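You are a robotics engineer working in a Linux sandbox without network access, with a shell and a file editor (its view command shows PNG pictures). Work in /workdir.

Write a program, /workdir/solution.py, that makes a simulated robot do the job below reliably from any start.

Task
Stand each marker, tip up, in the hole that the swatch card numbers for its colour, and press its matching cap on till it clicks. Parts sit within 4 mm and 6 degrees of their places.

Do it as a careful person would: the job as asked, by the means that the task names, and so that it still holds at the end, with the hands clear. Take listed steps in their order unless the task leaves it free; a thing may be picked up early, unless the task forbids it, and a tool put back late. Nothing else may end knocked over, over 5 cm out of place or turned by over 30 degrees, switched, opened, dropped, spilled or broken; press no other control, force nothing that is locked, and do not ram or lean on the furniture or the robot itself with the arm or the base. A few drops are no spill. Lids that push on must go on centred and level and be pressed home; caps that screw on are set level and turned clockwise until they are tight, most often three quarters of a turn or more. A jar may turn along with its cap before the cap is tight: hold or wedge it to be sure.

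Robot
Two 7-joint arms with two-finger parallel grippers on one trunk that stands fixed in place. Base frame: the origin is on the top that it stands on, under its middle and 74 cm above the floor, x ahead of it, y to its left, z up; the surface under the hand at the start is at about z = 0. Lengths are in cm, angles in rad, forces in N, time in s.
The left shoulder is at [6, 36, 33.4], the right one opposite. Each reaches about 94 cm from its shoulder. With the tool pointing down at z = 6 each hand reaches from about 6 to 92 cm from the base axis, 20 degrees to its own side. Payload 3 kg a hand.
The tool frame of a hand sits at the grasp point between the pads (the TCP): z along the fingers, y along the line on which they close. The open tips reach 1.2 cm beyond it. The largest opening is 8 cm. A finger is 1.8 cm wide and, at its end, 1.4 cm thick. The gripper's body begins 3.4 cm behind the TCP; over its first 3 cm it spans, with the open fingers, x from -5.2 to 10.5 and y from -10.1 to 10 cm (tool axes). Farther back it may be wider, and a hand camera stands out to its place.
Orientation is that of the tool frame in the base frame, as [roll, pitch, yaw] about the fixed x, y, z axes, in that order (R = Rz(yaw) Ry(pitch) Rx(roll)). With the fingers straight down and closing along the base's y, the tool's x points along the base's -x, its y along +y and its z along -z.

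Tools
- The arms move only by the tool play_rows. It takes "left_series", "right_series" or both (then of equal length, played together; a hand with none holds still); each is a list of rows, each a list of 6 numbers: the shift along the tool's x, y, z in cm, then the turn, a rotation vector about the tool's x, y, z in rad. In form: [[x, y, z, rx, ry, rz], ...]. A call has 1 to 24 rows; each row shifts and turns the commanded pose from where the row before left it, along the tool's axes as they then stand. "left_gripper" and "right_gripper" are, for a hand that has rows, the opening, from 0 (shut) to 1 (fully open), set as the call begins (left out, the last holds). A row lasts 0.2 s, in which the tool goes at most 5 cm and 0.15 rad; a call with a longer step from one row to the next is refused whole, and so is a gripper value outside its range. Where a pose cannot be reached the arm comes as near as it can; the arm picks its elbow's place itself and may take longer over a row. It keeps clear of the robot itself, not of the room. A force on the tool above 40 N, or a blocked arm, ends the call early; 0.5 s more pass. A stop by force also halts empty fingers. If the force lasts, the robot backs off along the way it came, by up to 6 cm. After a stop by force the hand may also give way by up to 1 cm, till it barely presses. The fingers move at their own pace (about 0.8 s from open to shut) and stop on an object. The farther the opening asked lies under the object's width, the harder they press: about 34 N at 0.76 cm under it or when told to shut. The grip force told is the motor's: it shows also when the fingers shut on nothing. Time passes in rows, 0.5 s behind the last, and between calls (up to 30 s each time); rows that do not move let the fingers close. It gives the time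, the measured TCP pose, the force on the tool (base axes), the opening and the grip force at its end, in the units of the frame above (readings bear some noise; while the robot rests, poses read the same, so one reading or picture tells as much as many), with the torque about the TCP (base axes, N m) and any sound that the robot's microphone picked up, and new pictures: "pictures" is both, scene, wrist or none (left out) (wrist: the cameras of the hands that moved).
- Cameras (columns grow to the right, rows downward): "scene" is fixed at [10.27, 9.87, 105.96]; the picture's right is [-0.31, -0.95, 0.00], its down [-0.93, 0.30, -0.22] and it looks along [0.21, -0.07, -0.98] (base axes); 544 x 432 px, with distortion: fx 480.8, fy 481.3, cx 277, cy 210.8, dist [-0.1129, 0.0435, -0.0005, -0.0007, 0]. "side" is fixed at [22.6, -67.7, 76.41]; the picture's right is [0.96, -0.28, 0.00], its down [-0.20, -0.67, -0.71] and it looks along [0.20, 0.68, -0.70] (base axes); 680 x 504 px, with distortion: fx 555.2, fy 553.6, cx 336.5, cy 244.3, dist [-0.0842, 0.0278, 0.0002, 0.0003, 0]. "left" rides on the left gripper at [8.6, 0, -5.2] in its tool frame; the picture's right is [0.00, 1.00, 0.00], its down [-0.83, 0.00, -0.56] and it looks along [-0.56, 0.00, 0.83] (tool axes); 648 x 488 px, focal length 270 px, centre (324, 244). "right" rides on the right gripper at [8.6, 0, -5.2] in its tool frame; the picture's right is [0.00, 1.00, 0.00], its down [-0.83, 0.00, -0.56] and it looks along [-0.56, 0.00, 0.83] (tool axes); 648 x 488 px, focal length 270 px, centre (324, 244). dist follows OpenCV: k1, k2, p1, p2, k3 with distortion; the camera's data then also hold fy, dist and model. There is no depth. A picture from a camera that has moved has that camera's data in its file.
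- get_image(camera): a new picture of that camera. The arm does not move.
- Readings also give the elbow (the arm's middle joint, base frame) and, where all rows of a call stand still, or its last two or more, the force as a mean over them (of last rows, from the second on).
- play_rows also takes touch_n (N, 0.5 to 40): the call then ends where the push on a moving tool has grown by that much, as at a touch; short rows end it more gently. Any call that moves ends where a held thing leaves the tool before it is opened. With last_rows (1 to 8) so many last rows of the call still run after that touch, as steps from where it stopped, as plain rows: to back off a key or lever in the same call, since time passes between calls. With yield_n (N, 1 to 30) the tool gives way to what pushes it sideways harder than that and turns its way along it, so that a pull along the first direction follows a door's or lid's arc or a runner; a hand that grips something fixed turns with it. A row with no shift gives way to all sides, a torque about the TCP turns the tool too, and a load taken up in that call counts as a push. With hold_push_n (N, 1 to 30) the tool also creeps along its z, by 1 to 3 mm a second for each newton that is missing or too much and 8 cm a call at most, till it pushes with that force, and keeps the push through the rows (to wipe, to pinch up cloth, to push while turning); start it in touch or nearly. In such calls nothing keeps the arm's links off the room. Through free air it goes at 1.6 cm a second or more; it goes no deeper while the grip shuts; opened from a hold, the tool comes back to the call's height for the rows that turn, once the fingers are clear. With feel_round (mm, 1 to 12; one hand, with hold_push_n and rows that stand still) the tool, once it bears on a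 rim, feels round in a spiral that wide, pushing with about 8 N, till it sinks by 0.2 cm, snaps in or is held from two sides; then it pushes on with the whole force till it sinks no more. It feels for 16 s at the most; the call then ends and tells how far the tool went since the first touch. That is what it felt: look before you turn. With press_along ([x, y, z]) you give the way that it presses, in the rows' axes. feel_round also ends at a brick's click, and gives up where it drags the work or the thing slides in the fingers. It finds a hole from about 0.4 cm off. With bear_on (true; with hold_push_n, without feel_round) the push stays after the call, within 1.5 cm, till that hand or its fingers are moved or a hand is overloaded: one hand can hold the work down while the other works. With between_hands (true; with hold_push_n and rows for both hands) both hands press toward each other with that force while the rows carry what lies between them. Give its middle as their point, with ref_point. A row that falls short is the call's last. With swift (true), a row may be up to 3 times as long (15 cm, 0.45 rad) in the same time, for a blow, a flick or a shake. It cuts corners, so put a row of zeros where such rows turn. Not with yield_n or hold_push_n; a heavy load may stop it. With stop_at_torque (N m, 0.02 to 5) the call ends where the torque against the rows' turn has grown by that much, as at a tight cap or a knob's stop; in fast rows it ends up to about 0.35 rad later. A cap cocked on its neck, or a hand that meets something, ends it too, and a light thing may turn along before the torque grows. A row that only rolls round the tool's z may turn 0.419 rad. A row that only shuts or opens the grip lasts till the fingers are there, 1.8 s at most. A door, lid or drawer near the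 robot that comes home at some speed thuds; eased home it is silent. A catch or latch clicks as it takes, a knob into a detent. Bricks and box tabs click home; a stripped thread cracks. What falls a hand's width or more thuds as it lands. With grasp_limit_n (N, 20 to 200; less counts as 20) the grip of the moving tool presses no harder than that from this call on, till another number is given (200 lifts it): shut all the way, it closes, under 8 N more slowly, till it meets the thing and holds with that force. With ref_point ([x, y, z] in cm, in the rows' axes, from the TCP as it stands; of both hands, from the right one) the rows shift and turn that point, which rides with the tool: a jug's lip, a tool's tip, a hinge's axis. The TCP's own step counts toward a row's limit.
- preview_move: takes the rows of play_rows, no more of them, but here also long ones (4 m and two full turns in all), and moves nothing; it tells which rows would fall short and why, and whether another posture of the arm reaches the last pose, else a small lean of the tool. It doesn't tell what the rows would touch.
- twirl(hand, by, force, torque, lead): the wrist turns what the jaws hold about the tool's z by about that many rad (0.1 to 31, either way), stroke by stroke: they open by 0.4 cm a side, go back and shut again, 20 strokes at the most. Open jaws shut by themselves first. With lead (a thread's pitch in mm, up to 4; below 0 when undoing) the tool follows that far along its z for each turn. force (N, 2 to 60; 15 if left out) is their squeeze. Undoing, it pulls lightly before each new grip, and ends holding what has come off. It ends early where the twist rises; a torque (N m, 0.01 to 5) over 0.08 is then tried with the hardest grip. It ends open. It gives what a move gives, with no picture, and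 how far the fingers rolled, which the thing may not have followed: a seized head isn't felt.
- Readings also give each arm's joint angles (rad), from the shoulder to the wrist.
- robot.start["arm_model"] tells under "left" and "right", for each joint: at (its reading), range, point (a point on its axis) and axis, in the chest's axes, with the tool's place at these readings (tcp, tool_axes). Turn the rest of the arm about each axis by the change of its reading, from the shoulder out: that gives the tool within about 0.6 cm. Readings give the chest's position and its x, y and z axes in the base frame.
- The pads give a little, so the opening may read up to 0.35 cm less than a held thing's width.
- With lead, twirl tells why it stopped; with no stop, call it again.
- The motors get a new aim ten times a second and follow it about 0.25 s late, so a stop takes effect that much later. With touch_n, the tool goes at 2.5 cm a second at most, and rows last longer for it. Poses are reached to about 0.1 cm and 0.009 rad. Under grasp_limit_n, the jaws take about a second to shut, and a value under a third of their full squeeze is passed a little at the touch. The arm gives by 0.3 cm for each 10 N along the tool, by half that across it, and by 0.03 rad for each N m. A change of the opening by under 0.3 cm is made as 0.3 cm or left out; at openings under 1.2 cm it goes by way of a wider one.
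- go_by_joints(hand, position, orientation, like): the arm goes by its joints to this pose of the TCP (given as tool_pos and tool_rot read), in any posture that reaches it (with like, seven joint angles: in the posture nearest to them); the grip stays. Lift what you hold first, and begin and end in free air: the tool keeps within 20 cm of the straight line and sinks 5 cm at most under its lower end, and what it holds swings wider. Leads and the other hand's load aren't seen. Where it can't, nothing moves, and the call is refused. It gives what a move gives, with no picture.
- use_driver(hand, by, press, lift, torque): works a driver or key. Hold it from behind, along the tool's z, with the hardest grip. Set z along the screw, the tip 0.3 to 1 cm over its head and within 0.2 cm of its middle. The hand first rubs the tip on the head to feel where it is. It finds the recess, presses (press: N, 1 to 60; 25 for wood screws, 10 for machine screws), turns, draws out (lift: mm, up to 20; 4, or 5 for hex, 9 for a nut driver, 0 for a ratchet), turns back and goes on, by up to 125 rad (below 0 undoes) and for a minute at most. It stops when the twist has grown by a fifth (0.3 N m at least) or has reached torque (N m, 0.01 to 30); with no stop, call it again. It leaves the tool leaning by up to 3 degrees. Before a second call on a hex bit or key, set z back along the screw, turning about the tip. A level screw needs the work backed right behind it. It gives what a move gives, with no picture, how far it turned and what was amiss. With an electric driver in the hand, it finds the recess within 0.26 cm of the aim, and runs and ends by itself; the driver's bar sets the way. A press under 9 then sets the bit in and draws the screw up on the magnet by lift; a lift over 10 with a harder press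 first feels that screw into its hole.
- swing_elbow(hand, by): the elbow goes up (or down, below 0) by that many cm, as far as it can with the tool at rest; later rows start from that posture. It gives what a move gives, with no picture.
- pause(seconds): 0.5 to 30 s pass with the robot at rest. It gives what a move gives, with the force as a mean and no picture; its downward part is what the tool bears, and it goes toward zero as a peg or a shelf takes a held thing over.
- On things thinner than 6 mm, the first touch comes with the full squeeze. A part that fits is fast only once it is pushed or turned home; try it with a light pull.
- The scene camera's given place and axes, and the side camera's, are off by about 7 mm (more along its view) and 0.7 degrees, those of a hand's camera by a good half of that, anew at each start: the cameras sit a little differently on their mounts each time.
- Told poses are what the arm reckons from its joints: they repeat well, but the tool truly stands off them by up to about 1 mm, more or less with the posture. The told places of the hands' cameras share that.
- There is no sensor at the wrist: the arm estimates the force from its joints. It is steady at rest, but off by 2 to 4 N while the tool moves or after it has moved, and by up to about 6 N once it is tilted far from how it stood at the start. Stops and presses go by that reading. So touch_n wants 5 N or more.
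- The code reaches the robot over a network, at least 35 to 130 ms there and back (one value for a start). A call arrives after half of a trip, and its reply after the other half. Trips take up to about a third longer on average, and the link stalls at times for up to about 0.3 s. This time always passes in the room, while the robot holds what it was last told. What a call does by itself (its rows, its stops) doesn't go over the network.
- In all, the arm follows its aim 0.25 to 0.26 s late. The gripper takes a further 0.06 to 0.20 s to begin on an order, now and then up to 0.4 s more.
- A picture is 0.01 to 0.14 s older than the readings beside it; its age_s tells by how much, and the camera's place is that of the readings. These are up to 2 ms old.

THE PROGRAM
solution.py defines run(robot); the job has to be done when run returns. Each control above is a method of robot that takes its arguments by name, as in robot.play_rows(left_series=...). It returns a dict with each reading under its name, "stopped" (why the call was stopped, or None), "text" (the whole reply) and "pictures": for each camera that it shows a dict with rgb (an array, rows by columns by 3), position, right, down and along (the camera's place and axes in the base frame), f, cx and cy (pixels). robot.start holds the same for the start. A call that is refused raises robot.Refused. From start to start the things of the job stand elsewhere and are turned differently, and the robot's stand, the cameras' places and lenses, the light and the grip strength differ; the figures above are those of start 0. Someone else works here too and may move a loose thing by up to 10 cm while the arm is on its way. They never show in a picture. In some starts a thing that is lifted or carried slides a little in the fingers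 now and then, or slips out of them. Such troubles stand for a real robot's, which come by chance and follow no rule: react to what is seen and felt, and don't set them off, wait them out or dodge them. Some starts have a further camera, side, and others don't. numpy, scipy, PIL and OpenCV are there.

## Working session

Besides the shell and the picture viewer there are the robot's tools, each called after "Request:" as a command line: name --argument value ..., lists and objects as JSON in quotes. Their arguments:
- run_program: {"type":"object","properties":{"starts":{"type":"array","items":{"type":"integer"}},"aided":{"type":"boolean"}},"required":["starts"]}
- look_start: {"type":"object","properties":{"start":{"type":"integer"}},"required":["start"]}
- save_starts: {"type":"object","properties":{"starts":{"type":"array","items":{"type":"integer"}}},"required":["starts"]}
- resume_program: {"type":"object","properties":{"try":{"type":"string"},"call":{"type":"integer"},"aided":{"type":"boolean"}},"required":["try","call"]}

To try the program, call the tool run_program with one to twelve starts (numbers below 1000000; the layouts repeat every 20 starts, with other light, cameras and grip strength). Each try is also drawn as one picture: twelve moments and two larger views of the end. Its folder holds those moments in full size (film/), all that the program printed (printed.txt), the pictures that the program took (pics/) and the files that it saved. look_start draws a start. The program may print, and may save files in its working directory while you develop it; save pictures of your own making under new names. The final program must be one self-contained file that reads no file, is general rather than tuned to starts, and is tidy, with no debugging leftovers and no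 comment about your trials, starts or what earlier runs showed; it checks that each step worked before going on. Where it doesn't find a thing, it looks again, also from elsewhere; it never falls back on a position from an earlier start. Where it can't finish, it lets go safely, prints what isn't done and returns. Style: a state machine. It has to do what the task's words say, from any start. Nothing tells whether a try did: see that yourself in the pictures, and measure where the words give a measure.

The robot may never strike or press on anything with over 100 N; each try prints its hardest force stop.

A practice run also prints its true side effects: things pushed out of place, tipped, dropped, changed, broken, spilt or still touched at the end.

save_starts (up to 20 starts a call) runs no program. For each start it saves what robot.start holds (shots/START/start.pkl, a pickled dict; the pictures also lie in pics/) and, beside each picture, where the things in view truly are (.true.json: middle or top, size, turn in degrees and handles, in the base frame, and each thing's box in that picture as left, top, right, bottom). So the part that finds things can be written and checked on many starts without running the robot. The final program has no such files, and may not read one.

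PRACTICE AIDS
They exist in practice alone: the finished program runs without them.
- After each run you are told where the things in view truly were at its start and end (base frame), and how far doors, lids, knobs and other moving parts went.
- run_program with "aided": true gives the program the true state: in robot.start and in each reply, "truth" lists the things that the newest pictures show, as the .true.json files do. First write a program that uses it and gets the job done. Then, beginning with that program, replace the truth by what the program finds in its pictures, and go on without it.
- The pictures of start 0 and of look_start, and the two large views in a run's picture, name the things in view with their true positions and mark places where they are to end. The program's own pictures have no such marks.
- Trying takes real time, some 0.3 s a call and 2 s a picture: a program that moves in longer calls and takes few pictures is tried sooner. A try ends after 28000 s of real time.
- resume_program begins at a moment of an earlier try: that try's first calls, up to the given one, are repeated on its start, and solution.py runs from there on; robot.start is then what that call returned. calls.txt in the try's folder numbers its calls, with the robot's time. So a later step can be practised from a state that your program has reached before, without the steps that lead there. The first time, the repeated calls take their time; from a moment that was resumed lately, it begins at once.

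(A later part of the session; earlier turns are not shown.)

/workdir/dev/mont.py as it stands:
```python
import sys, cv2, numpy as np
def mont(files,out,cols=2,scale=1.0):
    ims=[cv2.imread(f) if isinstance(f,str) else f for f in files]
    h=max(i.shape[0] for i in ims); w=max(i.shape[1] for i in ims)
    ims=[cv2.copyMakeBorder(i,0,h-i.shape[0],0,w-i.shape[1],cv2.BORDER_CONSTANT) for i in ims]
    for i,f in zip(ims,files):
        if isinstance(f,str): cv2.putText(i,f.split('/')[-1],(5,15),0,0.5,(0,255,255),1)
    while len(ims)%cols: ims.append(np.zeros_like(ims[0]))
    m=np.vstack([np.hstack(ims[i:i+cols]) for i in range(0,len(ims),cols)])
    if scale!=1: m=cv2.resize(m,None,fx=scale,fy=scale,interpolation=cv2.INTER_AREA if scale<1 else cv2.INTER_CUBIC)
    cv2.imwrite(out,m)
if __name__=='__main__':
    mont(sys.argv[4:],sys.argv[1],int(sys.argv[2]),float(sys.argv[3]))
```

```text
left True [29.7  0.9 16.9] 30 -15 err [ 0.02 -0.02 -0.03] [-0.    -0.001  0.002] q [ 0.429 -0.054  0.492  2.604  0.469  0.675 -2.08 ] dq 0.019
left True [32.  -0.5 19.6] 0 -50 err [ 0.01  0.02 -0.01] [-0.001  0.004 -0.002] q [ 0.356  0.304  0.386  2.115  0.45   1.443 -2.599] dq 0.005
left True [38. 42. 32.] 100 0.0 err [-0.06  0.01 -0.04] [-0.001 -0.002  0.   ] q [-0.438 -0.724  0.237  2.747  0.178  1.114 -1.735] dq 0.005
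by joints [ 0.038 -0.721 -0.209  2.747 -0.157  1.11  -1.443] [ 0.232 -0.764 -0.393  2.742 -0.293  1.138 -1.328] [37.9  42.03 31.95] 41.0 None
right True [42.2 -8.5 34.4] 180 -22 err [-0.03 -0.03 -0.02] [-0.002 -0.003 -0.003] q [ 0.246 -0.478  0.452  2.587 -0.059  0.688  0.723] dq 0.005
right True [ 40.6 -24.5  22.2] 180 20 err [ 0.03  0.01 -0.  ] [-0.001 -0.     0.   ] q [ 0.215 -0.194  0.063  2.552  0.117  1.122  0.206] dq 0.014
right True [33.8 -0.5 14.7] 180 38 err [-0.04  0.01  0.01] [ 0.001 -0.002 -0.001] q [0.456 0.295 0.297 2.211 0.382 1.18  0.515] dq 0.007
right True [27.3  6.5 16. ] 270 34 err [ 0.03 -0.02 -0.02] [-0.001 -0.003 -0.001] q [ 0.75   0.384  0.463  2.037 -0.361  1.354 -0.154] dq 0.031
right True [29.7 -1.9 16.9] 330 -15 err [-0.02  0.05 -0.01] [-0.    -0.    -0.002] q [ 0.567 -0.073  0.342  2.627  0.464  0.674 -2.091] dq 0.008
right True [32.  -0.5 19.6] 360 -50 err [ 0.06 -0.07 -0.04] [-0.002  0.002  0.006] q [ 0.485  0.278  0.234  2.131  0.476  1.464 -2.639] dq 0.011
right True [ 38. -42.  32.] 260 0.0 err [-0.05 -0.01 -0.05] [0.    0.    0.002] q [-0.314 -0.71   0.12   2.749  0.087  1.101 -1.655] dq 0.01
by joints [ 0.368 -0.803 -0.515  2.733 -0.393  1.171 -1.241] [ 0.374 -0.808 -0.515  2.735 -0.4    1.175 -1.229] [ 37.93 -41.96  31.98] 70.0 None
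calls 33 wall 105 cpu 1

start 17: the program ran to its end; ended at 73 s after 32 calls; force stops 0; side effects: none; picture: runs/008_start17/film.png
truly, at the start (base frame, cm): broad marker middle [31.6, 14.5, 2.5], turned 90.0 degrees; broad marker middle [31.6, -21.0, 2.5], turned 90.0 degrees; broad marker middle [31.6, -30.0, 2.5], turned 90.0 degrees; broad marker middle [31.6, 23.5, 2.5], turned 90.0 degrees; broad marker middle [31.6, -25.5, 2.5], turned 90.0 degrees; broad marker middle [31.6, 10.0, 2.5], turned 90.0 degrees; broad marker middle [31.6, -34.5, 2.5], turned 90.0 degrees; broad marker middle [31.6, 19.0, 2.5], turned 90.0 degrees; marker cap middle [50.3, -25.4, 1.8], turned 20.0 degrees; marker cap middle [45.7, 15.1, 1.8], turned -15.0 degrees; marker cap middle [48.6, 20.6, 1.8], turned 107.0 degrees; marker cap middle [49.2, -30.6, 1.8], turned -52.0 degrees; marker cap middle [33.8, 30.6, 1.3], turned 14.0 degrees; marker cap middle [51.8, 25.5, 1.8], turned -112.0 degrees; marker cap middle [51.4, -7.4, 1.8], turned 26.0 degrees; marker cap middle [47.4, 1.7, 1.8], turned 42.0 degrees
truly, at the end (base frame, cm): broad marker middle [31.6, 14.5, 2.5], turned 90.0 degrees; broad marker middle [31.6, -21.0, 2.5], turned 90.0 degrees; broad marker middle [31.6, -30.0, 2.5], turned 90.0 degrees; broad marker middle [31.6, 23.5, 2.5], turned 90.0 degrees; broad marker middle [31.6, -25.5, 2.5], turned 90.0 degrees; broad marker middle [31.6, 10.0, 2.5], turned 90.0 degrees; broad marker middle [31.6, -34.5, 2.5], turned 90.0 degrees; broad marker middle [31.6, 19.0, 2.5], turned 90.0 degrees; marker cap middle [50.3, -25.4, 1.8], turned 20.0 degrees; marker cap middle [45.7, 15.1, 1.8], turned -15.0 degrees; marker cap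 middle [48.6, 20.6, 1.8], turned 107.0 degrees; marker cap middle [49.2, -30.6, 1.8], turned -52.0 degrees; marker cap middle [33.8, 30.6, 1.3], turned 14.0 degrees; marker cap middle [51.8, 25.5, 1.8], turned -112.0 degrees; marker cap middle [51.4, -7.4, 1.8], turned 26.0 degrees; marker cap middle [47.4, 1.7, 1.8], turned 42.0 degrees
0.208 -0.754 -0.37   2.738 -0.272  1.136 -1.344] dq 0.004
left True [48.8 -0.  33.2] 180 30 err [0.   0.02 0.03] [ 0.     0.005 -0.001] q [0.281 0.328 0.36  1.63  0.197 1.63  0.618] dq 0.027
left True [47.2  2.5 34.4] 180 -22 err [ 0.06 -0.02 -0.  ] [ 0.002  0.004 -0.003] q [ 0.304 -0.201  0.419  2.34  -0.258  0.71   0.901] dq 0.005
left True [45.6 18.5 22.2] 180 20 err [ 0.06  0.   -0.  ] [-0.002 -0.003  0.003] q [ 0.248 -0.007  0.12   2.34   0.136  1.136  0.288] dq 0.006
left True [38.8 -5.5 14.7] 180 38 err [ 0.04 -0.03 -0.04] [-0.001  0.002  0.003] q [0.475 0.496 0.307 1.909 0.321 1.267 0.602] dq 0.011
left True [ 32.3 -12.5  16. ] 90 34 err [ 0.05  0.02 -0.  ] [-0.     0.002 -0.002] q [ 0.761  0.599  0.464  1.709 -0.445  1.497 -0.168] dq 0.003
left True [34.7 -4.1 16.9] 30 -15 err [-0.    0.01  0.  ] [-0.004  0.002 -0.001] q [ 0.098  0.173  0.791  2.389  0.215  0.681 -1.904] dq 0.014
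left True [37.  -5.5 19.6] 0 -50 err [ 0.07 -0.03  0.05] [ 0.006  0.001 -0.   ] q [ 0.054  0.613  0.773  1.84   0.208  1.466 -2.368] dq 0.006
left True [38. 42. 32.] 100 0.0 err [-0.12  0.   -0.05] [-0.002 -0.003  0.   ] q [-0.791 -0.827  0.555  2.733  0.435  1.19  -1.96 ] dq 0.016
by joints [ 0.11  -0.735 -0.276  2.747 -0.209  1.117 -1.401] [ 0.29  -0.782 -0.445  2.742 -0.337  1.15  -1.292] [37.89 42.   31.93] 43.1 None
right True [ 47.2 -13.5  34.4] 180 -22 err [-0.04 -0.04 -0.05] [ 0.001 -0.    -0.001] q [ 0.059 -0.442  0.475  2.566  0.01   0.639  0.518] dq 0.004
right True [ 45.6 -29.5  22.2] 180 20 err [-0.   -0.08 -0.03] [0.001 0.002 0.001] q [-0.005 -0.082  0.147  2.428  0.065  1.143  0.103] dq 0.005
right True [38.8 -5.5 14.7] 180 38 err [-0.02  0.03 -0.05] [ 0.001 -0.001 -0.001] q [0.257 0.325 0.361 2.175 0.274 1.227 0.463] dq 0.01
right True [32.3  1.5 16. ] 270 34 err [-0.05 -0.05 -0.02] [0.005 0.004 0.   ] q [ 0.522  0.337  0.569  2.131 -0.45   1.318 -0.211] dq 0.008
right True [34.7 -6.9 16.9] 330 -15 err [ 0.03 -0.04 -0.01] [ 0.001 -0.002 -0.003] q [ 0.368 -0.077  0.363  2.621  0.428  0.723 -2.234] dq 0.021
right True [37.  -5.5 19.6] 360 -50 err [ 0.01 -0.07 -0.03] [ 0.002  0.002 -0.   ] q [ 0.311  0.305  0.281  2.089  0.372  1.52  -2.7  ] dq 0.006
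right True [ 38. -42.  32.] 260 0.0 err [-0.03  0.02 -0.01] [-0.002  0.004  0.002] q [-0.408 -0.719  0.213  2.744  0.152  1.112 -1.71 ] dq 0.013
by joints [ 0.208 -0.754 -0.37   2.738 -0.272  1.136 -1.344] [ 0.229 -0.757 -0.386  2.74  -0.288  1.138 -1.326] [ 37.96 -41.95  31.94] 73.0 None
calls 33 wall 106 cpu 1

start 19: the program ran to its end; ended at 72 s after 32 calls; force stops 0; side effects: none; picture: runs/008_start19/film.png
truly, at the start (base frame, cm): broad marker middle [31.6, 14.5, 2.5], turned 90.0 degrees; broad marker middle [31.6, -21.0, 2.5], turned 90.0 degrees; broad marker middle [31.6, -30.0, 2.5], turned 90.0 degrees; broad marker middle [31.6, 23.5, 2.5], turned 90.0 degrees; broad marker middle [31.6, -25.5, 2.5], turned 90.0 degrees; broad marker middle [31.6, 10.0, 2.5], turned 90.0 degrees; broad marker middle [31.6, -34.5, 2.5], turned 90.0 degrees; broad marker middle [31.6, 19.0, 2.5], turned 90.0 degrees; marker cap middle [46.3, 4.4, 1.8], turned 176.0 degrees; marker cap middle [50.2, 13.1, 1.8], turned -167.0 degrees; marker cap middle [29.6, 30.7, 0.7], turned 109.0 degrees; marker cap middle [53.4, -33.8, 1.4], turned -68.0 degrees; marker cap middle [39.8, 0.2, 1.8], turned 119.0 degrees; marker cap middle [35.0, 27.2, 1.8], turned -172.0 degrees; marker cap middle [45.8, -26.2, 1.8], turned 123.0 degrees; marker cap middle [50.4, 6.6, 1.8], turned 57.0 degrees
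truly, at the end (base frame, cm): broad marker middle [31.6, 14.5, 2.5], turned 90.0 degrees; broad marker middle [31.6, -21.0, 2.5], turned 90.0 degrees; broad marker middle [31.6, -30.0, 2.5], turned 90.0 degrees; broad marker middle [31.6, 23.5, 2.5], turned 90.0 degrees; broad marker middle [31.6, -25.5, 2.5], turned 90.0 degrees; broad marker middle [31.6, 10.0, 2.5], turned 90.0 degrees; broad marker middle [31.6, -34.5, 2.5], turned 90.0 degrees; broad marker middle [31.6, 19.0, 2.5], turned 90.0 degrees; marker cap middle [46.3, 4.4, 1.8], turned 176.0 degrees; marker cap middle [50.2, 13.1, 1.8], turned -167.0 degrees; marker cap middle [29.6, 30.7, 0.7], turned 109.0 degrees; marker cap middle [53.4, -33.8, 1.4], turned -68.0 degrees; marker cap middle [39.8, 0.2, 1.8], turned 119.0 degrees; marker cap middle [35.0, 27.2, 1.8], turned -172.0 degrees; marker cap middle [45.8, -26.2, 1.8], turned 123.0 degrees; marker cap middle [50.4, 6.6, 1.8], turned 57.0 degrees
002  0.004] q [ 0.106 -0.733 -0.276  2.744 -0.202  1.117 -1.403] dq 0.01
left True [48.8 -0.  33.2] 180 30 err [ 0.02  0.   -0.03] [-0.001  0.003 -0.005] q [0.375 0.321 0.251 1.628 0.223 1.637 0.6  ] dq 0.007
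left True [47.2  2.5 34.4] 180 -22 err [-0.04 -0.05 -0.01] [0.006 0.002 0.001] q [ 0.405 -0.194  0.319  2.34  -0.288  0.712  0.92 ] dq 0.009
left True [45.6 18.5 22.2] 180 20 err [ 0.04 -0.02  0.03] [-0.003 -0.004  0.003] q [ 0.335 -0.007  0.035  2.34   0.133  1.136  0.291] dq 0.016
left True [38.8 -5.5 14.7] 180 38 err [0.   0.01 0.  ] [ 0.001 -0.001  0.003] q [0.578 0.478 0.194 1.913 0.372 1.276 0.565] dq 0.03
left True [ 32.3 -12.5  16. ] 90 34 err [ 0.04 -0.02  0.05] [ 0.004  0.002 -0.   ] q [ 0.841  0.579  0.368  1.709 -0.396  1.482 -0.202] dq 0.007
left True [34.7 -4.1 16.9] 30 -15 err [ 0.02 -0.03 -0.04] [-0.003 -0.001  0.002] q [ 0.257  0.154  0.632  2.384  0.267  0.689 -1.944] dq 0.006
left True [37.  -5.5 19.6] 0 -50 err [ 0.04 -0.03 -0.05] [ 0.001  0.004 -0.   ] q [ 0.173  0.557  0.63   1.841  0.288  1.477 -2.431] dq 0.005
left True [38. 42. 32.] 100 0.0 err [-0.11 -0.04 -0.01] [ 0.002 -0.002  0.   ] q [-0.614 -0.764  0.4    2.74   0.304  1.145 -1.843] dq 0.031
by joints [ 0.206 -0.754 -0.367  2.74  -0.272  1.133 -1.342] [ 0.391 -0.817 -0.532  2.731 -0.408  1.183 -1.223] [37.88 41.96 32.  ] 42.4 None
right True [ 47.2 -13.5  34.4] 180 -22 err [ 0.03 -0.01 -0.02] [0.002 0.004 0.   ] q [-0.042 -0.464  0.576  2.559  0.094  0.648  0.459] dq 0.012
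right True [ 45.6 -29.5  22.2] 180 20 err [-0.   -0.04 -0.04] [ 0.006 -0.003 -0.001] q [-0.11  -0.086  0.253  2.429  0.07   1.14   0.096] dq 0.012
right True [38.8 -5.5 14.7] 180 38 err [0.03 0.   0.01] [ 0.001 -0.002 -0.   ] q [0.119 0.344 0.501 2.176 0.227 1.216 0.501] dq 0.031
right True [32.3  1.5 16. ] 270 34 err [ 0.05  0.01 -0.03] [ 0. -0.  0.] q [ 0.401  0.37   0.693  2.124 -0.489  1.339 -0.18 ] dq 0.017
right True [34.7 -6.9 16.9] 330 -15 err [-0.   -0.01 -0.01] [ 0.    -0.003  0.003] q [ 0.237 -0.08   0.496  2.62   0.445  0.726 -2.239] dq 0.027
right True [37.  -5.5 19.6] 360 -50 err [ 0.03 -0.04 -0.05] [-0.001 -0.    -0.   ] q [ 0.194  0.319  0.403  2.089  0.344  1.508 -2.672] dq 0.003
right True [ 38. -42.  32.] 260 0.0 err [0.01 0.01 0.04] [-0.002  0.    -0.   ] q [-0.52  -0.737  0.314  2.738  0.232  1.127 -1.78 ] dq 0.016
by joints [ 0.106 -0.733 -0.276  2.744 -0.202  1.117 -1.403] [ 0.129 -0.738 -0.297  2.744 -0.218  1.119 -1.393] [ 37.99 -42.01  32.03] 71.6 None
calls 33 wall 100 cpu 1

start 8: the program ran to its end; ended at 71 s after 32 calls; force stops 0; side effects: none; picture: runs/008_start8/film.png
truly, at the start (base frame, cm): broad marker middle [26.6, 19.5, 2.5], turned 90.0 degrees; broad marker middle [26.6, -16.0, 2.5], turned 90.0 degrees; broad marker middle [26.6, -25.0, 2.5], turned 90.0 degrees; broad marker middle [26.6, 28.5, 2.5], turned 90.0 degrees; broad marker middle [26.6, -20.5, 2.5], turned 90.0 degrees; broad marker middle [26.6, 15.0, 2.5], turned 90.0 degrees; broad marker middle [26.6, -29.5, 2.5], turned 90.0 degrees; broad marker middle [26.6, 24.0, 2.5], turned 90.0 degrees; marker cap middle [45.6, -18.3, 1.8], turned 79.0 degrees; marker cap middle [42.1, 28.8, 1.8], turned -96.0 degrees; marker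 cap middle [36.3, 31.6, 1.8], turned -127.0 degrees; marker cap middle [44.9, -13.8, 1.8], turned -147.0 degrees; marker cap middle [43.2, 36.6, 0.7], turned -30.0 degrees; marker cap middle [35.0, 1.4, 1.8], turned -147.0 degrees; marker cap middle [42.6, -30.8, 1.8], turned -4.0 degrees; marker cap middle [43.2, -4.0, 1.8], turned 10.0 degrees
truly, at the end (base frame, cm): broad marker middle [26.6, 19.5, 2.5], turned 90.0 degrees; broad marker middle [26.6, -16.0, 2.5], turned 90.0 degrees; broad marker middle [26.6, -25.0, 2.5], turned 90.0 degrees; broad marker middle [26.6, 28.5, 2.5], turned 90.0 degrees; broad marker middle [26.6, -20.5, 2.5], turned 90.0 degrees; broad marker middle [26.6, 15.0, 2.5], turned 90.0 degrees; broad marker middle [26.6, -29.5, 2.5], turned 90.0 degrees; broad marker middle [26.6, 24.0, 2.5], turned 90.0 degrees; marker cap middle [45.6, -18.3, 1.8], turned 79.0 degrees; marker cap middle [42.1, 28.8, 1.8], turned -96.0 degrees; marker cap middle [36.3, 31.6, 1.8], turned -127.0 degrees; marker cap middle [44.9, -13.8, 1.8], turned -147.0 degrees; marker cap middle [43.2, 36.6, 0.7], turned -30.0 degrees; marker cap middle [35.0, 1.4, 1.8], turned -147.0 degrees; marker cap middle [42.6, -30.8, 1.8], turned -4.0 degrees; marker cap middle [43.2, -4.0, 1.8], turned 10.0 degrees
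 q [ 0.257 -0.77  -0.414  2.742 -0.312  1.145 -1.311] dq 0.015
left True [48.8 -0.  33.2] 180 30 err [ 0.03 -0.01  0.04] [-0.001 -0.002 -0.005] q [0.274 0.326 0.37  1.634 0.19  1.627 0.627] dq 0.027
left True [42.2  7.5 34.4] 180 -22 err [-0.03  0.03 -0.07] [ 0.002 -0.     0.001] q [ 0.269 -0.45   0.445  2.564 -0.086  0.691  0.759] dq 0.006
left True [40.6 23.5 22.2] 180 20 err [ 0.02  0.02 -0.01] [ 0.003 -0.002 -0.003] q [ 0.244 -0.187  0.054  2.546  0.126  1.119  0.227] dq 0.014
left True [33.8 -0.5 14.7] 180 38 err [-0.05  0.02  0.  ] [-0.001  0.002 -0.001] q [0.48  0.312 0.284 2.187 0.389 1.185 0.529] dq 0.008
left True [27.3 -7.5 16. ] 90 34 err [-0.02  0.02 -0.04] [0.003 0.002 0.001] q [ 0.745  0.415  0.482  1.997 -0.374  1.377 -0.14 ] dq 0.004
left True [29.7  0.9 16.9] 30 -15 err [-0.01 -0.   -0.03] [-0.001 -0.001  0.003] q [ 0.515 -0.054  0.408  2.606  0.464  0.672 -2.077] dq 0.018
left True [32.  -0.5 19.6] 0 -50 err [ 0.02 -0.01  0.  ] [0.    0.007 0.003] q [ 0.433  0.293  0.305  2.115  0.468  1.45  -2.618] dq 0.008
left True [38. 42. 32.] 100 0.0 err [-0.02  0.    0.  ] [-0.002 -0.002  0.   ] q [-0.356 -0.716  0.161  2.747  0.119  1.105 -1.684] dq 0.015
by joints [ 0.105 -0.728 -0.272  2.742 -0.201  1.119 -1.407] [ 0.29  -0.775 -0.442  2.737 -0.335  1.152 -1.29 ] [38.   42.01 31.97] 41.7 None
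right True [42.2 -8.5 34.4] 180 -22 err [ 0.03  0.03 -0.08] [-0.003  0.003  0.001] q [ 0.122 -0.504  0.572  2.581  0.051  0.689  0.644] dq 0.006
right True [ 40.6 -24.5  22.2] 180 20 err [ 0.04 -0.03  0.05] [-0.001  0.002  0.001] q [ 0.089 -0.195  0.188  2.55   0.141  1.127  0.187] dq 0.007
right True [33.8 -0.5 14.7] 180 38 err [-0.03 -0.04 -0.06] [ 0.003 -0.003 -0.001] q [0.347 0.307 0.407 2.215 0.346 1.166 0.543] dq 0.007
right True [27.3  6.5 16. ] 270 34 err [ 0.04  0.03 -0.04] [ 0.001 -0.    -0.001] q [ 0.632  0.415  0.592  2.03  -0.412  1.377 -0.113] dq 0.006
right True [29.7 -1.9 16.9] 330 -15 err [-0.02 -0.03 -0.02] [0.001 0.002 0.001] q [ 0.428 -0.079  0.483  2.628  0.482  0.679 -2.1  ] dq 0.022
right True [32.  -0.5 19.6] 360 -50 err [ 0.01 -0.06 -0.04] [-0.001 -0.002  0.003] q [ 0.358  0.288  0.367  2.136  0.45   1.45  -2.618] dq 0.006
right True [ 38. -42.  32.] 260 0.0 err [-0.09  0.04  0.01] [ 0.004 -0.002 -0.003] q [-0.44  -0.73   0.239  2.749  0.18   1.112 -1.738] dq 0.008
by joints [ 0.257 -0.77  -0.414  2.742 -0.312  1.145 -1.311] [ 0.274 -0.78  -0.429  2.744 -0.325  1.145 -1.3  ] [ 37.89 -41.96  32.01] 71.2 None
calls 33 wall 107 cpu 1

start 14: the program ran to its end; ended at 70 s after 32 calls; force stops 0; side effects: none; picture: runs/008_start14/film.png
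truly, at the start (base frame, cm): broad marker middle [26.6, 19.5, 2.5], turned 90.0 degrees; broad marker middle [26.6, -16.0, 2.5], turned 90.0 degrees; broad marker middle [26.6, -25.0, 2.5], turned 90.0 degrees; broad marker middle [26.6, 28.5, 2.5], turned 90.0 degrees; broad marker middle [26.6, -20.5, 2.5], turned 90.0 degrees; broad marker middle [26.6, 15.0, 2.5], turned 90.0 degrees; broad marker middle [26.6, -29.5, 2.5], turned 90.0 degrees; broad marker middle [26.6, 24.0, 2.5], turned 90.0 degrees; marker cap middle [46.3, -18.2, 1.8], turned -124.0 degrees; marker cap middle [41.2, 16.9, 1.8], turned -178.0 degrees; marker cap middle [44.6, 38.2, 0.7], turned 43.0 degrees; marker cap middle [43.3, -10.0, 1.8], turned -172.0 degrees; marker cap middle [38.5, 6.0, 1.8], turned -143.0 degrees; marker cap middle [37.2, 17.2, 1.8], turned 52.0 degrees; marker cap middle [45.6, -13.8, 1.8], turned 102.0 degrees; marker cap middle [42.0, -24.7, 1.8], turned -69.0 degrees
truly, at the end (base frame, cm): broad marker middle [26.6, 19.5, 2.5], turned 90.0 degrees; broad marker middle [26.6, -16.0, 2.5], turned 90.0 degrees; broad marker middle [26.6, -25.0, 2.5], turned 90.0 degrees; broad marker middle [26.6, 28.5, 2.5], turned 90.0 degrees; broad marker middle [26.6, -20.5, 2.5], turned 90.0 degrees; broad marker middle [26.6, 15.0, 2.5], turned 90.0 degrees; broad marker middle [26.6, -29.5, 2.5], turned 90.0 degrees; broad marker middle [26.6, 24.0, 2.5], turned 90.0 degrees; marker cap middle [46.3, -18.2, 1.8], turned -124.0 degrees; marker cap middle [41.2, 16.9, 1.8], turned -178.0 degrees; marker cap middle [44.6, 38.2, 0.7], turned 43.0 degrees; marker cap middle [43.3, -10.0, 1.8], turned -172.0 degrees; marker cap middle [38.5, 6.0, 1.8], turned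 -143.0 degrees; marker cap middle [37.2, 17.2, 1.8], turned 52.0 degrees; marker cap middle [45.6, -13.8, 1.8], turned 102.0 degrees; marker cap middle [42.0, -24.7, 1.8], turned -69.0 degrees
0.002 0.002] q [ 0.117 -0.733 -0.284  2.744 -0.211  1.119 -1.398] dq 0.008
left True [48.8 -0.  33.2] 180 30 err [-0.01 -0.01 -0.03] [0.003 0.    0.   ] q [0.386 0.316 0.239 1.635 0.229 1.628 0.592] dq 0.004
left True [42.2  7.5 34.4] 180 -22 err [0.01 0.01 0.01] [ 0.    -0.003 -0.003] q [ 0.38  -0.429  0.337  2.56  -0.171  0.698  0.827] dq 0.009
left True [40.6 23.5 22.2] 180 20 err [-0.    0.06  0.07] [0.002 0.002 0.003] q [ 0.354 -0.188 -0.056  2.545  0.105  1.121  0.237] dq 0.023
left True [33.8 -0.5 14.7] 180 38 err [ 0.08 -0.01 -0.05] [-0.001  0.002 -0.004] q [0.625 0.307 0.136 2.18  0.431 1.203 0.497] dq 0.033
left True [27.3 -7.5 16. ] 90 34 err [-0.04  0.02 -0.03] [-0.004 -0.     0.003] q [ 0.867  0.393  0.351  2.002 -0.33   1.36  -0.175] dq 0.016
left True [29.7  0.9 16.9] 30 -15 err [ 0.01  0.03 -0.04] [-0.001 -0.     0.001] q [ 0.653 -0.052  0.267  2.608  0.452  0.667 -2.066] dq 0.004
left True [32.  -0.5 19.6] 0 -50 err [0.01 0.05 0.02] [ 0.001 -0.    -0.002] q [ 0.559  0.288  0.173  2.108  0.497  1.471 -2.639] dq 0.014
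left True [38. 42. 32.] 100 0.0 err [-0.02  0.01  0.  ] [-0.004  0.    -0.006] q [-0.225 -0.709  0.038  2.751  0.028  1.098 -1.6  ] dq 0.037
by joints [ 0.218 -0.75  -0.377  2.738 -0.281  1.138 -1.335] [ 0.386 -0.813 -0.531  2.733 -0.407  1.176 -1.223] [37.97 42.04 31.96] 41.1 None
right True [42.2 -8.5 34.4] 180 -22 err [-0.    0.02  0.05] [-0.004  0.004 -0.   ] q [-0.007 -0.555  0.7    2.578  0.182  0.702  0.546] dq 0.014
right True [ 40.6 -24.5  22.2] 180 20 err [0.04 0.02 0.02] [ 0.003 -0.002 -0.003] q [-0.07  -0.206  0.349  2.55   0.171  1.129  0.157] dq 0.006
right True [33.8 -0.5 14.7] 180 38 err [-0.03 -0.01 -0.01] [ 0.001  0.002 -0.   ] q [0.169 0.337 0.586 2.217 0.29  1.152 0.588] dq 0.019
right True [27.3  6.5 16. ] 270 34 err [ 0.03 -0.01  0.02] [-0.002 -0.     0.   ] q [ 0.496  0.459  0.74   2.025 -0.471  1.405 -0.066] dq 0.018
right True [29.7 -1.9 16.9] 330 -15 err [ 0.03 -0.03 -0.01] [ 0.006  0.002 -0.002] q [ 0.25  -0.091  0.663  2.628  0.513  0.679 -2.126] dq 0.038
right True [32.  -0.5 19.6] 360 -50 err [ 0.03  0.05 -0.04] [ 0.    -0.     0.003] q [ 0.201  0.309  0.532  2.14   0.41   1.429 -2.58 ] dq 0.005
right True [ 38. -42.  32.] 260 0.0 err [0.   0.03 0.04] [0.002 0.    0.002] q [-0.609 -0.761  0.396  2.738  0.297  1.141 -1.838] dq 0.032
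by joints [ 0.117 -0.733 -0.284  2.744 -0.211  1.119 -1.398] [ 0.138 -0.74  -0.305  2.745 -0.225  1.119 -1.386] [ 38.   -41.99  32.02] 70.2 None
calls 33 wall 104 cpu 1
```

```bash
cd /workdir; python3 - <<'E'
import pickle
for s in (10,13,19):
    L=pickle.load(open(f'runs/008_start{s}/log.pkl','rb'))
    for i,(n,k,r) in enumerate(L):
        if n=='go_by_joints': print(s,i,r['left_elbow'],r['right_elbow'],r['stopped'])
E
ls runs/008_start10/pics | tr '\n' ' '; python3 dev/mont.py dev/m1.png 4 0.62 $(for s in 1 3 5 7 10 12 13 16 17 19 8 14; do ls runs/008_start$s/pics/004_left.png; done)
```

```text
10 18 [-9.51, 46.8, 60.0] [-9.0, -40.38, 62.09] stopped (left hand): the arm was blocked (forearm on something outside); the commanded pose is now the measured one
10 32 [-9.5, 46.8, 59.97] [-8.91, -41.0, 62.01] None
13 18 [-9.28, 46.3, 60.41] [-9.02, -44.87, 61.0] None
13 32 [-9.09, 46.2, 60.5] [-9.1, -44.39, 61.09] None
19 18 [-9.2, 46.81, 60.21] [-8.9, -39.91, 62.2] None
19 32 [-9.2, 46.81, 60.21] [-9.01, -40.41, 62.09] None
000_left.json 000_left.png 000_right.json 000_right.png 000_scene.json 000_scene.png 000_side.json 000_side.png 005_left.json 005_left.png 008_left.json 008_left.png 010_left.json 010_left.png 013_left.json 013_left.png 015_left.json 015_left.png 018_left.json 018_left.png 020_left.json 020_left.png 026_right.json 026_right.png 028_right.json 028_right.png 031_right.json 031_right.png 033_right.json 033_right.png 036_right.json 036_right.png 038_right.json 038_right.png ls: cannot access 'runs/008_start1/pics/004_left.png': No such file or directory
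ls: cannot access 'runs/008_start3/pics/004_left.png': No such file or directory
ls: cannot access 'runs/008_start5/pics/004_left.png': No such file or directory
ls: cannot access 'runs/008_start7/pics/004_left.png': No such file or directory
ls: cannot access 'runs/008_start10/pics/004_left.png': No such file or directory
ls: cannot access 'runs/008_start12/pics/004_left.png': No such file or directory
ls: cannot access 'runs/008_start13/pics/004_left.png': No such file or directory
ls: cannot access 'runs/008_start16/pics/004_left.png': No such file or directory
ls: cannot access 'runs/008_start17/pics/004_left.png': No such file or directory
ls: cannot access 'runs/008_start19/pics/004_left.png': No such file or directory
ls: cannot access 'runs/008_start8/pics/004_left.png': No such file or directory
ls: cannot access 'runs/008_start14/pics/004_left.png': No such file or directory
Traceback (most recent call last):
  File "/workdir/dev/mont.py", line 13, in <module>
    mont(sys.argv[4:],sys.argv[1],int(sys.argv[2]),float(sys.argv[3]))
    ~~~~^^^^^^^^^^^^^^^^^^^^^^^^^^^^^^^^^^^^^^^^^^^^^^^^^^^^^^^^^^^^^^
  File "/workdir/dev/mont.py", line 4, in mont
    h=max(i.shape[0] for i in ims); w=max(i.shape[1] for i in ims)
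ValueError: max() iterable argument is empty
```

View /workdir/dev/m1.png

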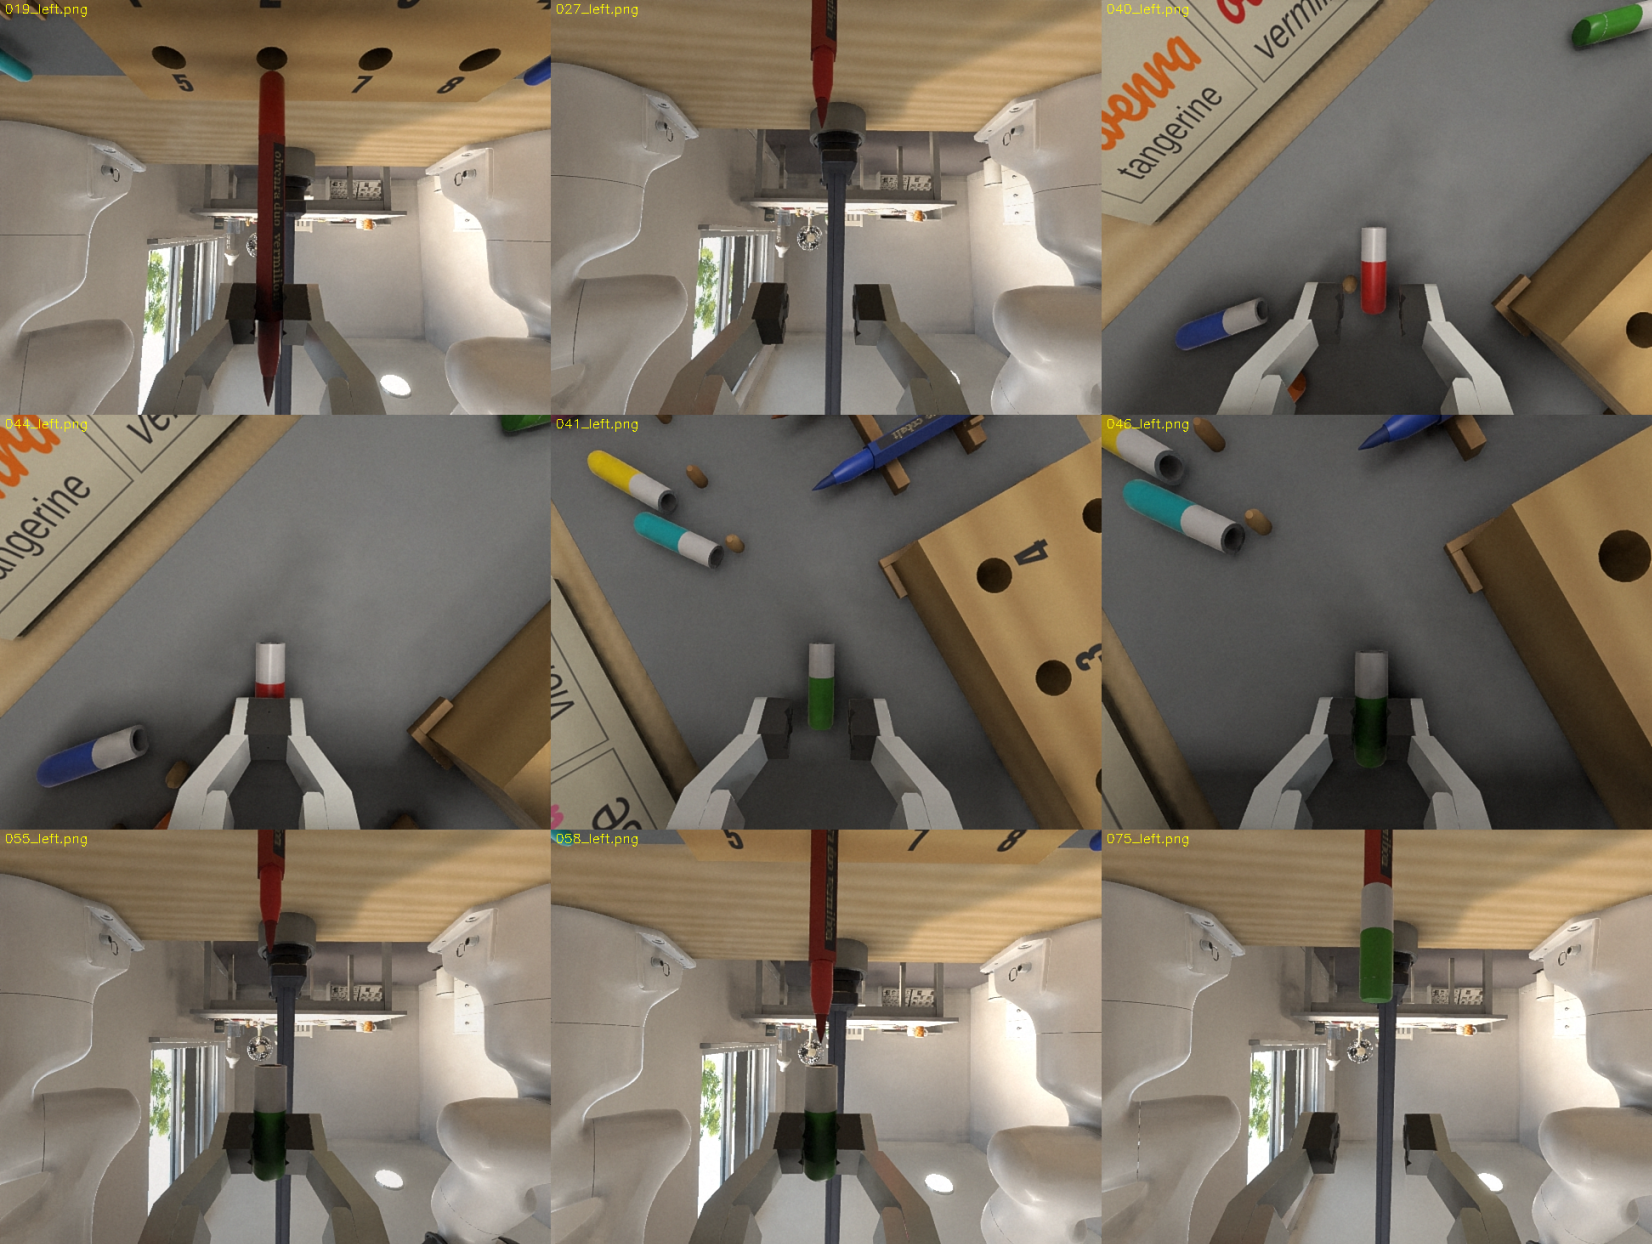

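```bash
cd /workdir; python3 dev/mont.py dev/m1.png 4 0.62 $(for s in 1 3 5 7 10 12 13 16 17 19 8 14; do ls runs/008_start$s/pics/*_left.png | sed -n 2p; done)
```

```text
(no output)
```

View /workdir/dev/m1.png

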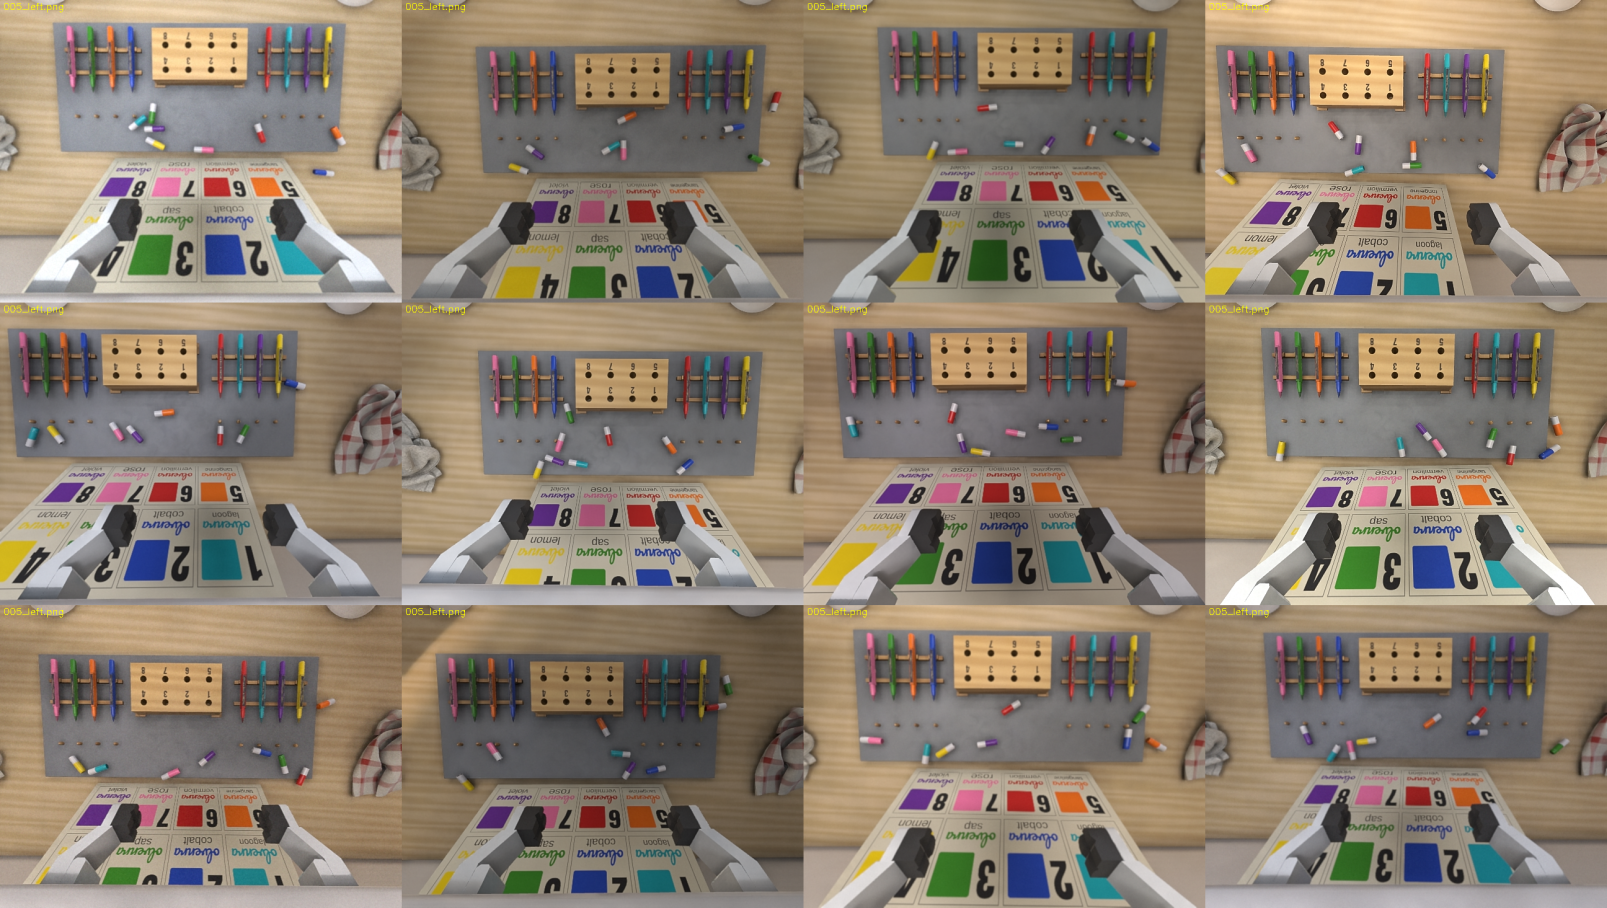

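```bash
cd /workdir; python3 - <<'E'
import pickle,numpy as np
from scipy.spatial.transform import Rotation as Rot
np.set_printoptions(precision=2,suppress=True,linewidth=200)
for i in range(20):
    s=pickle.load(open(f'shots/{i}/start.pkl','rb')); o=[i]
    for h in('left','right'):
        p=s['pictures'][h]; R=Rot.from_euler('xyz',s[h+'_tool_rot']).as_matrix()
        o+=[(np.array(p['position'])-s[h+'_tool_pos'])@R,np.array(p['along'])@R,p['f'],p['cx'],p['cy'],p['rgb'].shape[:2],p.get('dist')]
    print(*o)
print(p.keys())
E
python3 dev/mont.py dev/m1.png 4 0.62 $(for s in 1 19; do ls runs/008_start$s/pics/*_left.png | sed -n 3,8p; done)
```

```text
0 [ 8.64 -0.07 -5.26] [-0.56  0.    0.83] 269.5 324.0 244.0 (488, 648) None [ 8.62  0.01 -5.13] [-0.56  0.    0.83] 269.5 324.0 244.0 (488, 648) None
1 [ 8.62  0.03 -5.26] [-0.56 -0.    0.83] 269.5 324.0 244.0 (488, 648) None [ 8.64 -0.04 -5.16] [-0.56 -0.    0.83] 269.5 324.0 244.0 (488, 648) None
2 [ 8.59  0.01 -5.25] [-0.56  0.    0.83] 269.5 324.0 244.0 (488, 648) None [ 8.67 -0.02 -5.13] [-0.56  0.    0.83] 269.5 324.0 244.0 (488, 648) None
3 [ 8.66 -0.04 -5.25] [-0.56 -0.    0.83] 269.5 324.0 244.0 (488, 648) None [ 8.64 -0.01 -5.15] [-0.56  0.    0.83] 269.5 324.0 244.0 (488, 648) None
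4 [ 8.61  0.01 -5.23] [-0.56  0.    0.83] 269.5 324.0 244.0 (488, 648) None [ 8.62  0.01 -5.15] [-0.56  0.    0.83] 269.5 324.0 244.0 (488, 648) None
5 [ 8.62 -0.05 -5.23] [-0.56 -0.    0.83] 269.5 324.0 244.0 (488, 648) None [ 8.64  0.03 -5.1 ] [-0.56  0.    0.83] 269.5 324.0 244.0 (488, 648) None
6 [ 8.64 -0.02 -5.23] [-0.56  0.    0.83] 269.5 324.0 244.0 (488, 648) None [ 8.66 -0.   -5.14] [-0.56 -0.    0.83] 269.5 324.0 244.0 (488, 648) None
7 [ 8.58  0.02 -5.25] [-0.56 -0.    0.83] 269.5 324.0 244.0 (488, 648) None [ 8.65  0.01 -5.11] [-0.56 -0.    0.83] 269.5 324.0 244.0 (488, 648) None
8 [ 8.63 -0.05 -5.24] [-0.56 -0.    0.83] 269.5 324.0 244.0 (488, 648) None [ 8.62  0.01 -5.12] [-0.56 -0.    0.83] 269.5 324.0 244.0 (488, 648) None
9 [ 8.59 -0.01 -5.23] [-0.56  0.    0.83] 269.5 324.0 244.0 (488, 648) None [ 8.62 -0.01 -5.11] [-0.56 -0.    0.83] 269.5 324.0 244.0 (488, 648) None
10 [ 8.66  0.02 -5.23] [-0.56 -0.    0.83] 269.5 324.0 244.0 (488, 648) None [ 8.64 -0.01 -5.12] [-0.56  0.    0.83] 269.5 324.0 244.0 (488, 648) None
11 [ 8.62  0.05 -5.28] [-0.56  0.    0.83] 269.5 324.0 244.0 (488, 648) None [ 8.65 -0.03 -5.13] [-0.56  0.    0.83] 269.5 324.0 244.0 (488, 648) None
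12 [ 8.59  0.02 -5.25] [-0.56  0.    0.83] 269.5 324.0 244.0 (488, 648) None [ 8.67 -0.02 -5.13] [-0.56  0.    0.83] 269.5 324.0 244.0 (488, 648) None
13 [ 8.6  -0.03 -5.24] [-0.56  0.    0.83] 269.5 324.0 244.0 (488, 648) None [ 8.66  0.02 -5.13] [-0.56  0.    0.83] 269.5 324.0 244.0 (488, 648) None
14 [ 8.53 -0.   -5.  ] [-0.56 -0.    0.83] 269.5 324.0 244.0 (488, 648) None [ 8.6  -0.01 -5.1 ] [-0.56 -0.    0.83] 269.5 324.0 244.0 (488, 648) None
15 [ 8.62  0.02 -5.21] [-0.56 -0.    0.83] 269.5 324.0 244.0 (488, 648) None [ 8.6  -0.   -5.13] [-0.56  0.    0.83] 269.5 324.0 244.0 (488, 648) None
16 [ 8.67  0.04 -5.27] [-0.56  0.    0.83] 269.5 324.0 244.0 (488, 648) None [ 8.68 -0.01 -5.12] [-0.56  0.    0.83] 269.5 324.0 244.0 (488, 648) None
17 [ 8.47 -0.05 -5.01] [-0.56  0.    0.83] 269.5 324.0 244.0 (488, 648) None [ 8.65  0.03 -5.17] [-0.56  0.    0.83] 269.5 324.0 244.0 (488, 648) None
18 [ 8.66  0.05 -5.23] [-0.56 -0.    0.83] 269.5 324.0 244.0 (488, 648) None [ 8.63 -0.03 -5.14] [-0.56  0.    0.83] 269.5 324.0 244.0 (488, 648) None
19 [ 8.61 -0.   -5.25] [-0.56  0.    0.83] 269.5 324.0 244.0 (488, 648) None [ 8.66 -0.   -5.13] [-0.56  0.    0.83] 269.5 324.0 244.0 (488, 648) None
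dict_keys(['position', 'right', 'down', 'along', 'f', 'cx', 'cy', 'age_s', 'rgb'])
```

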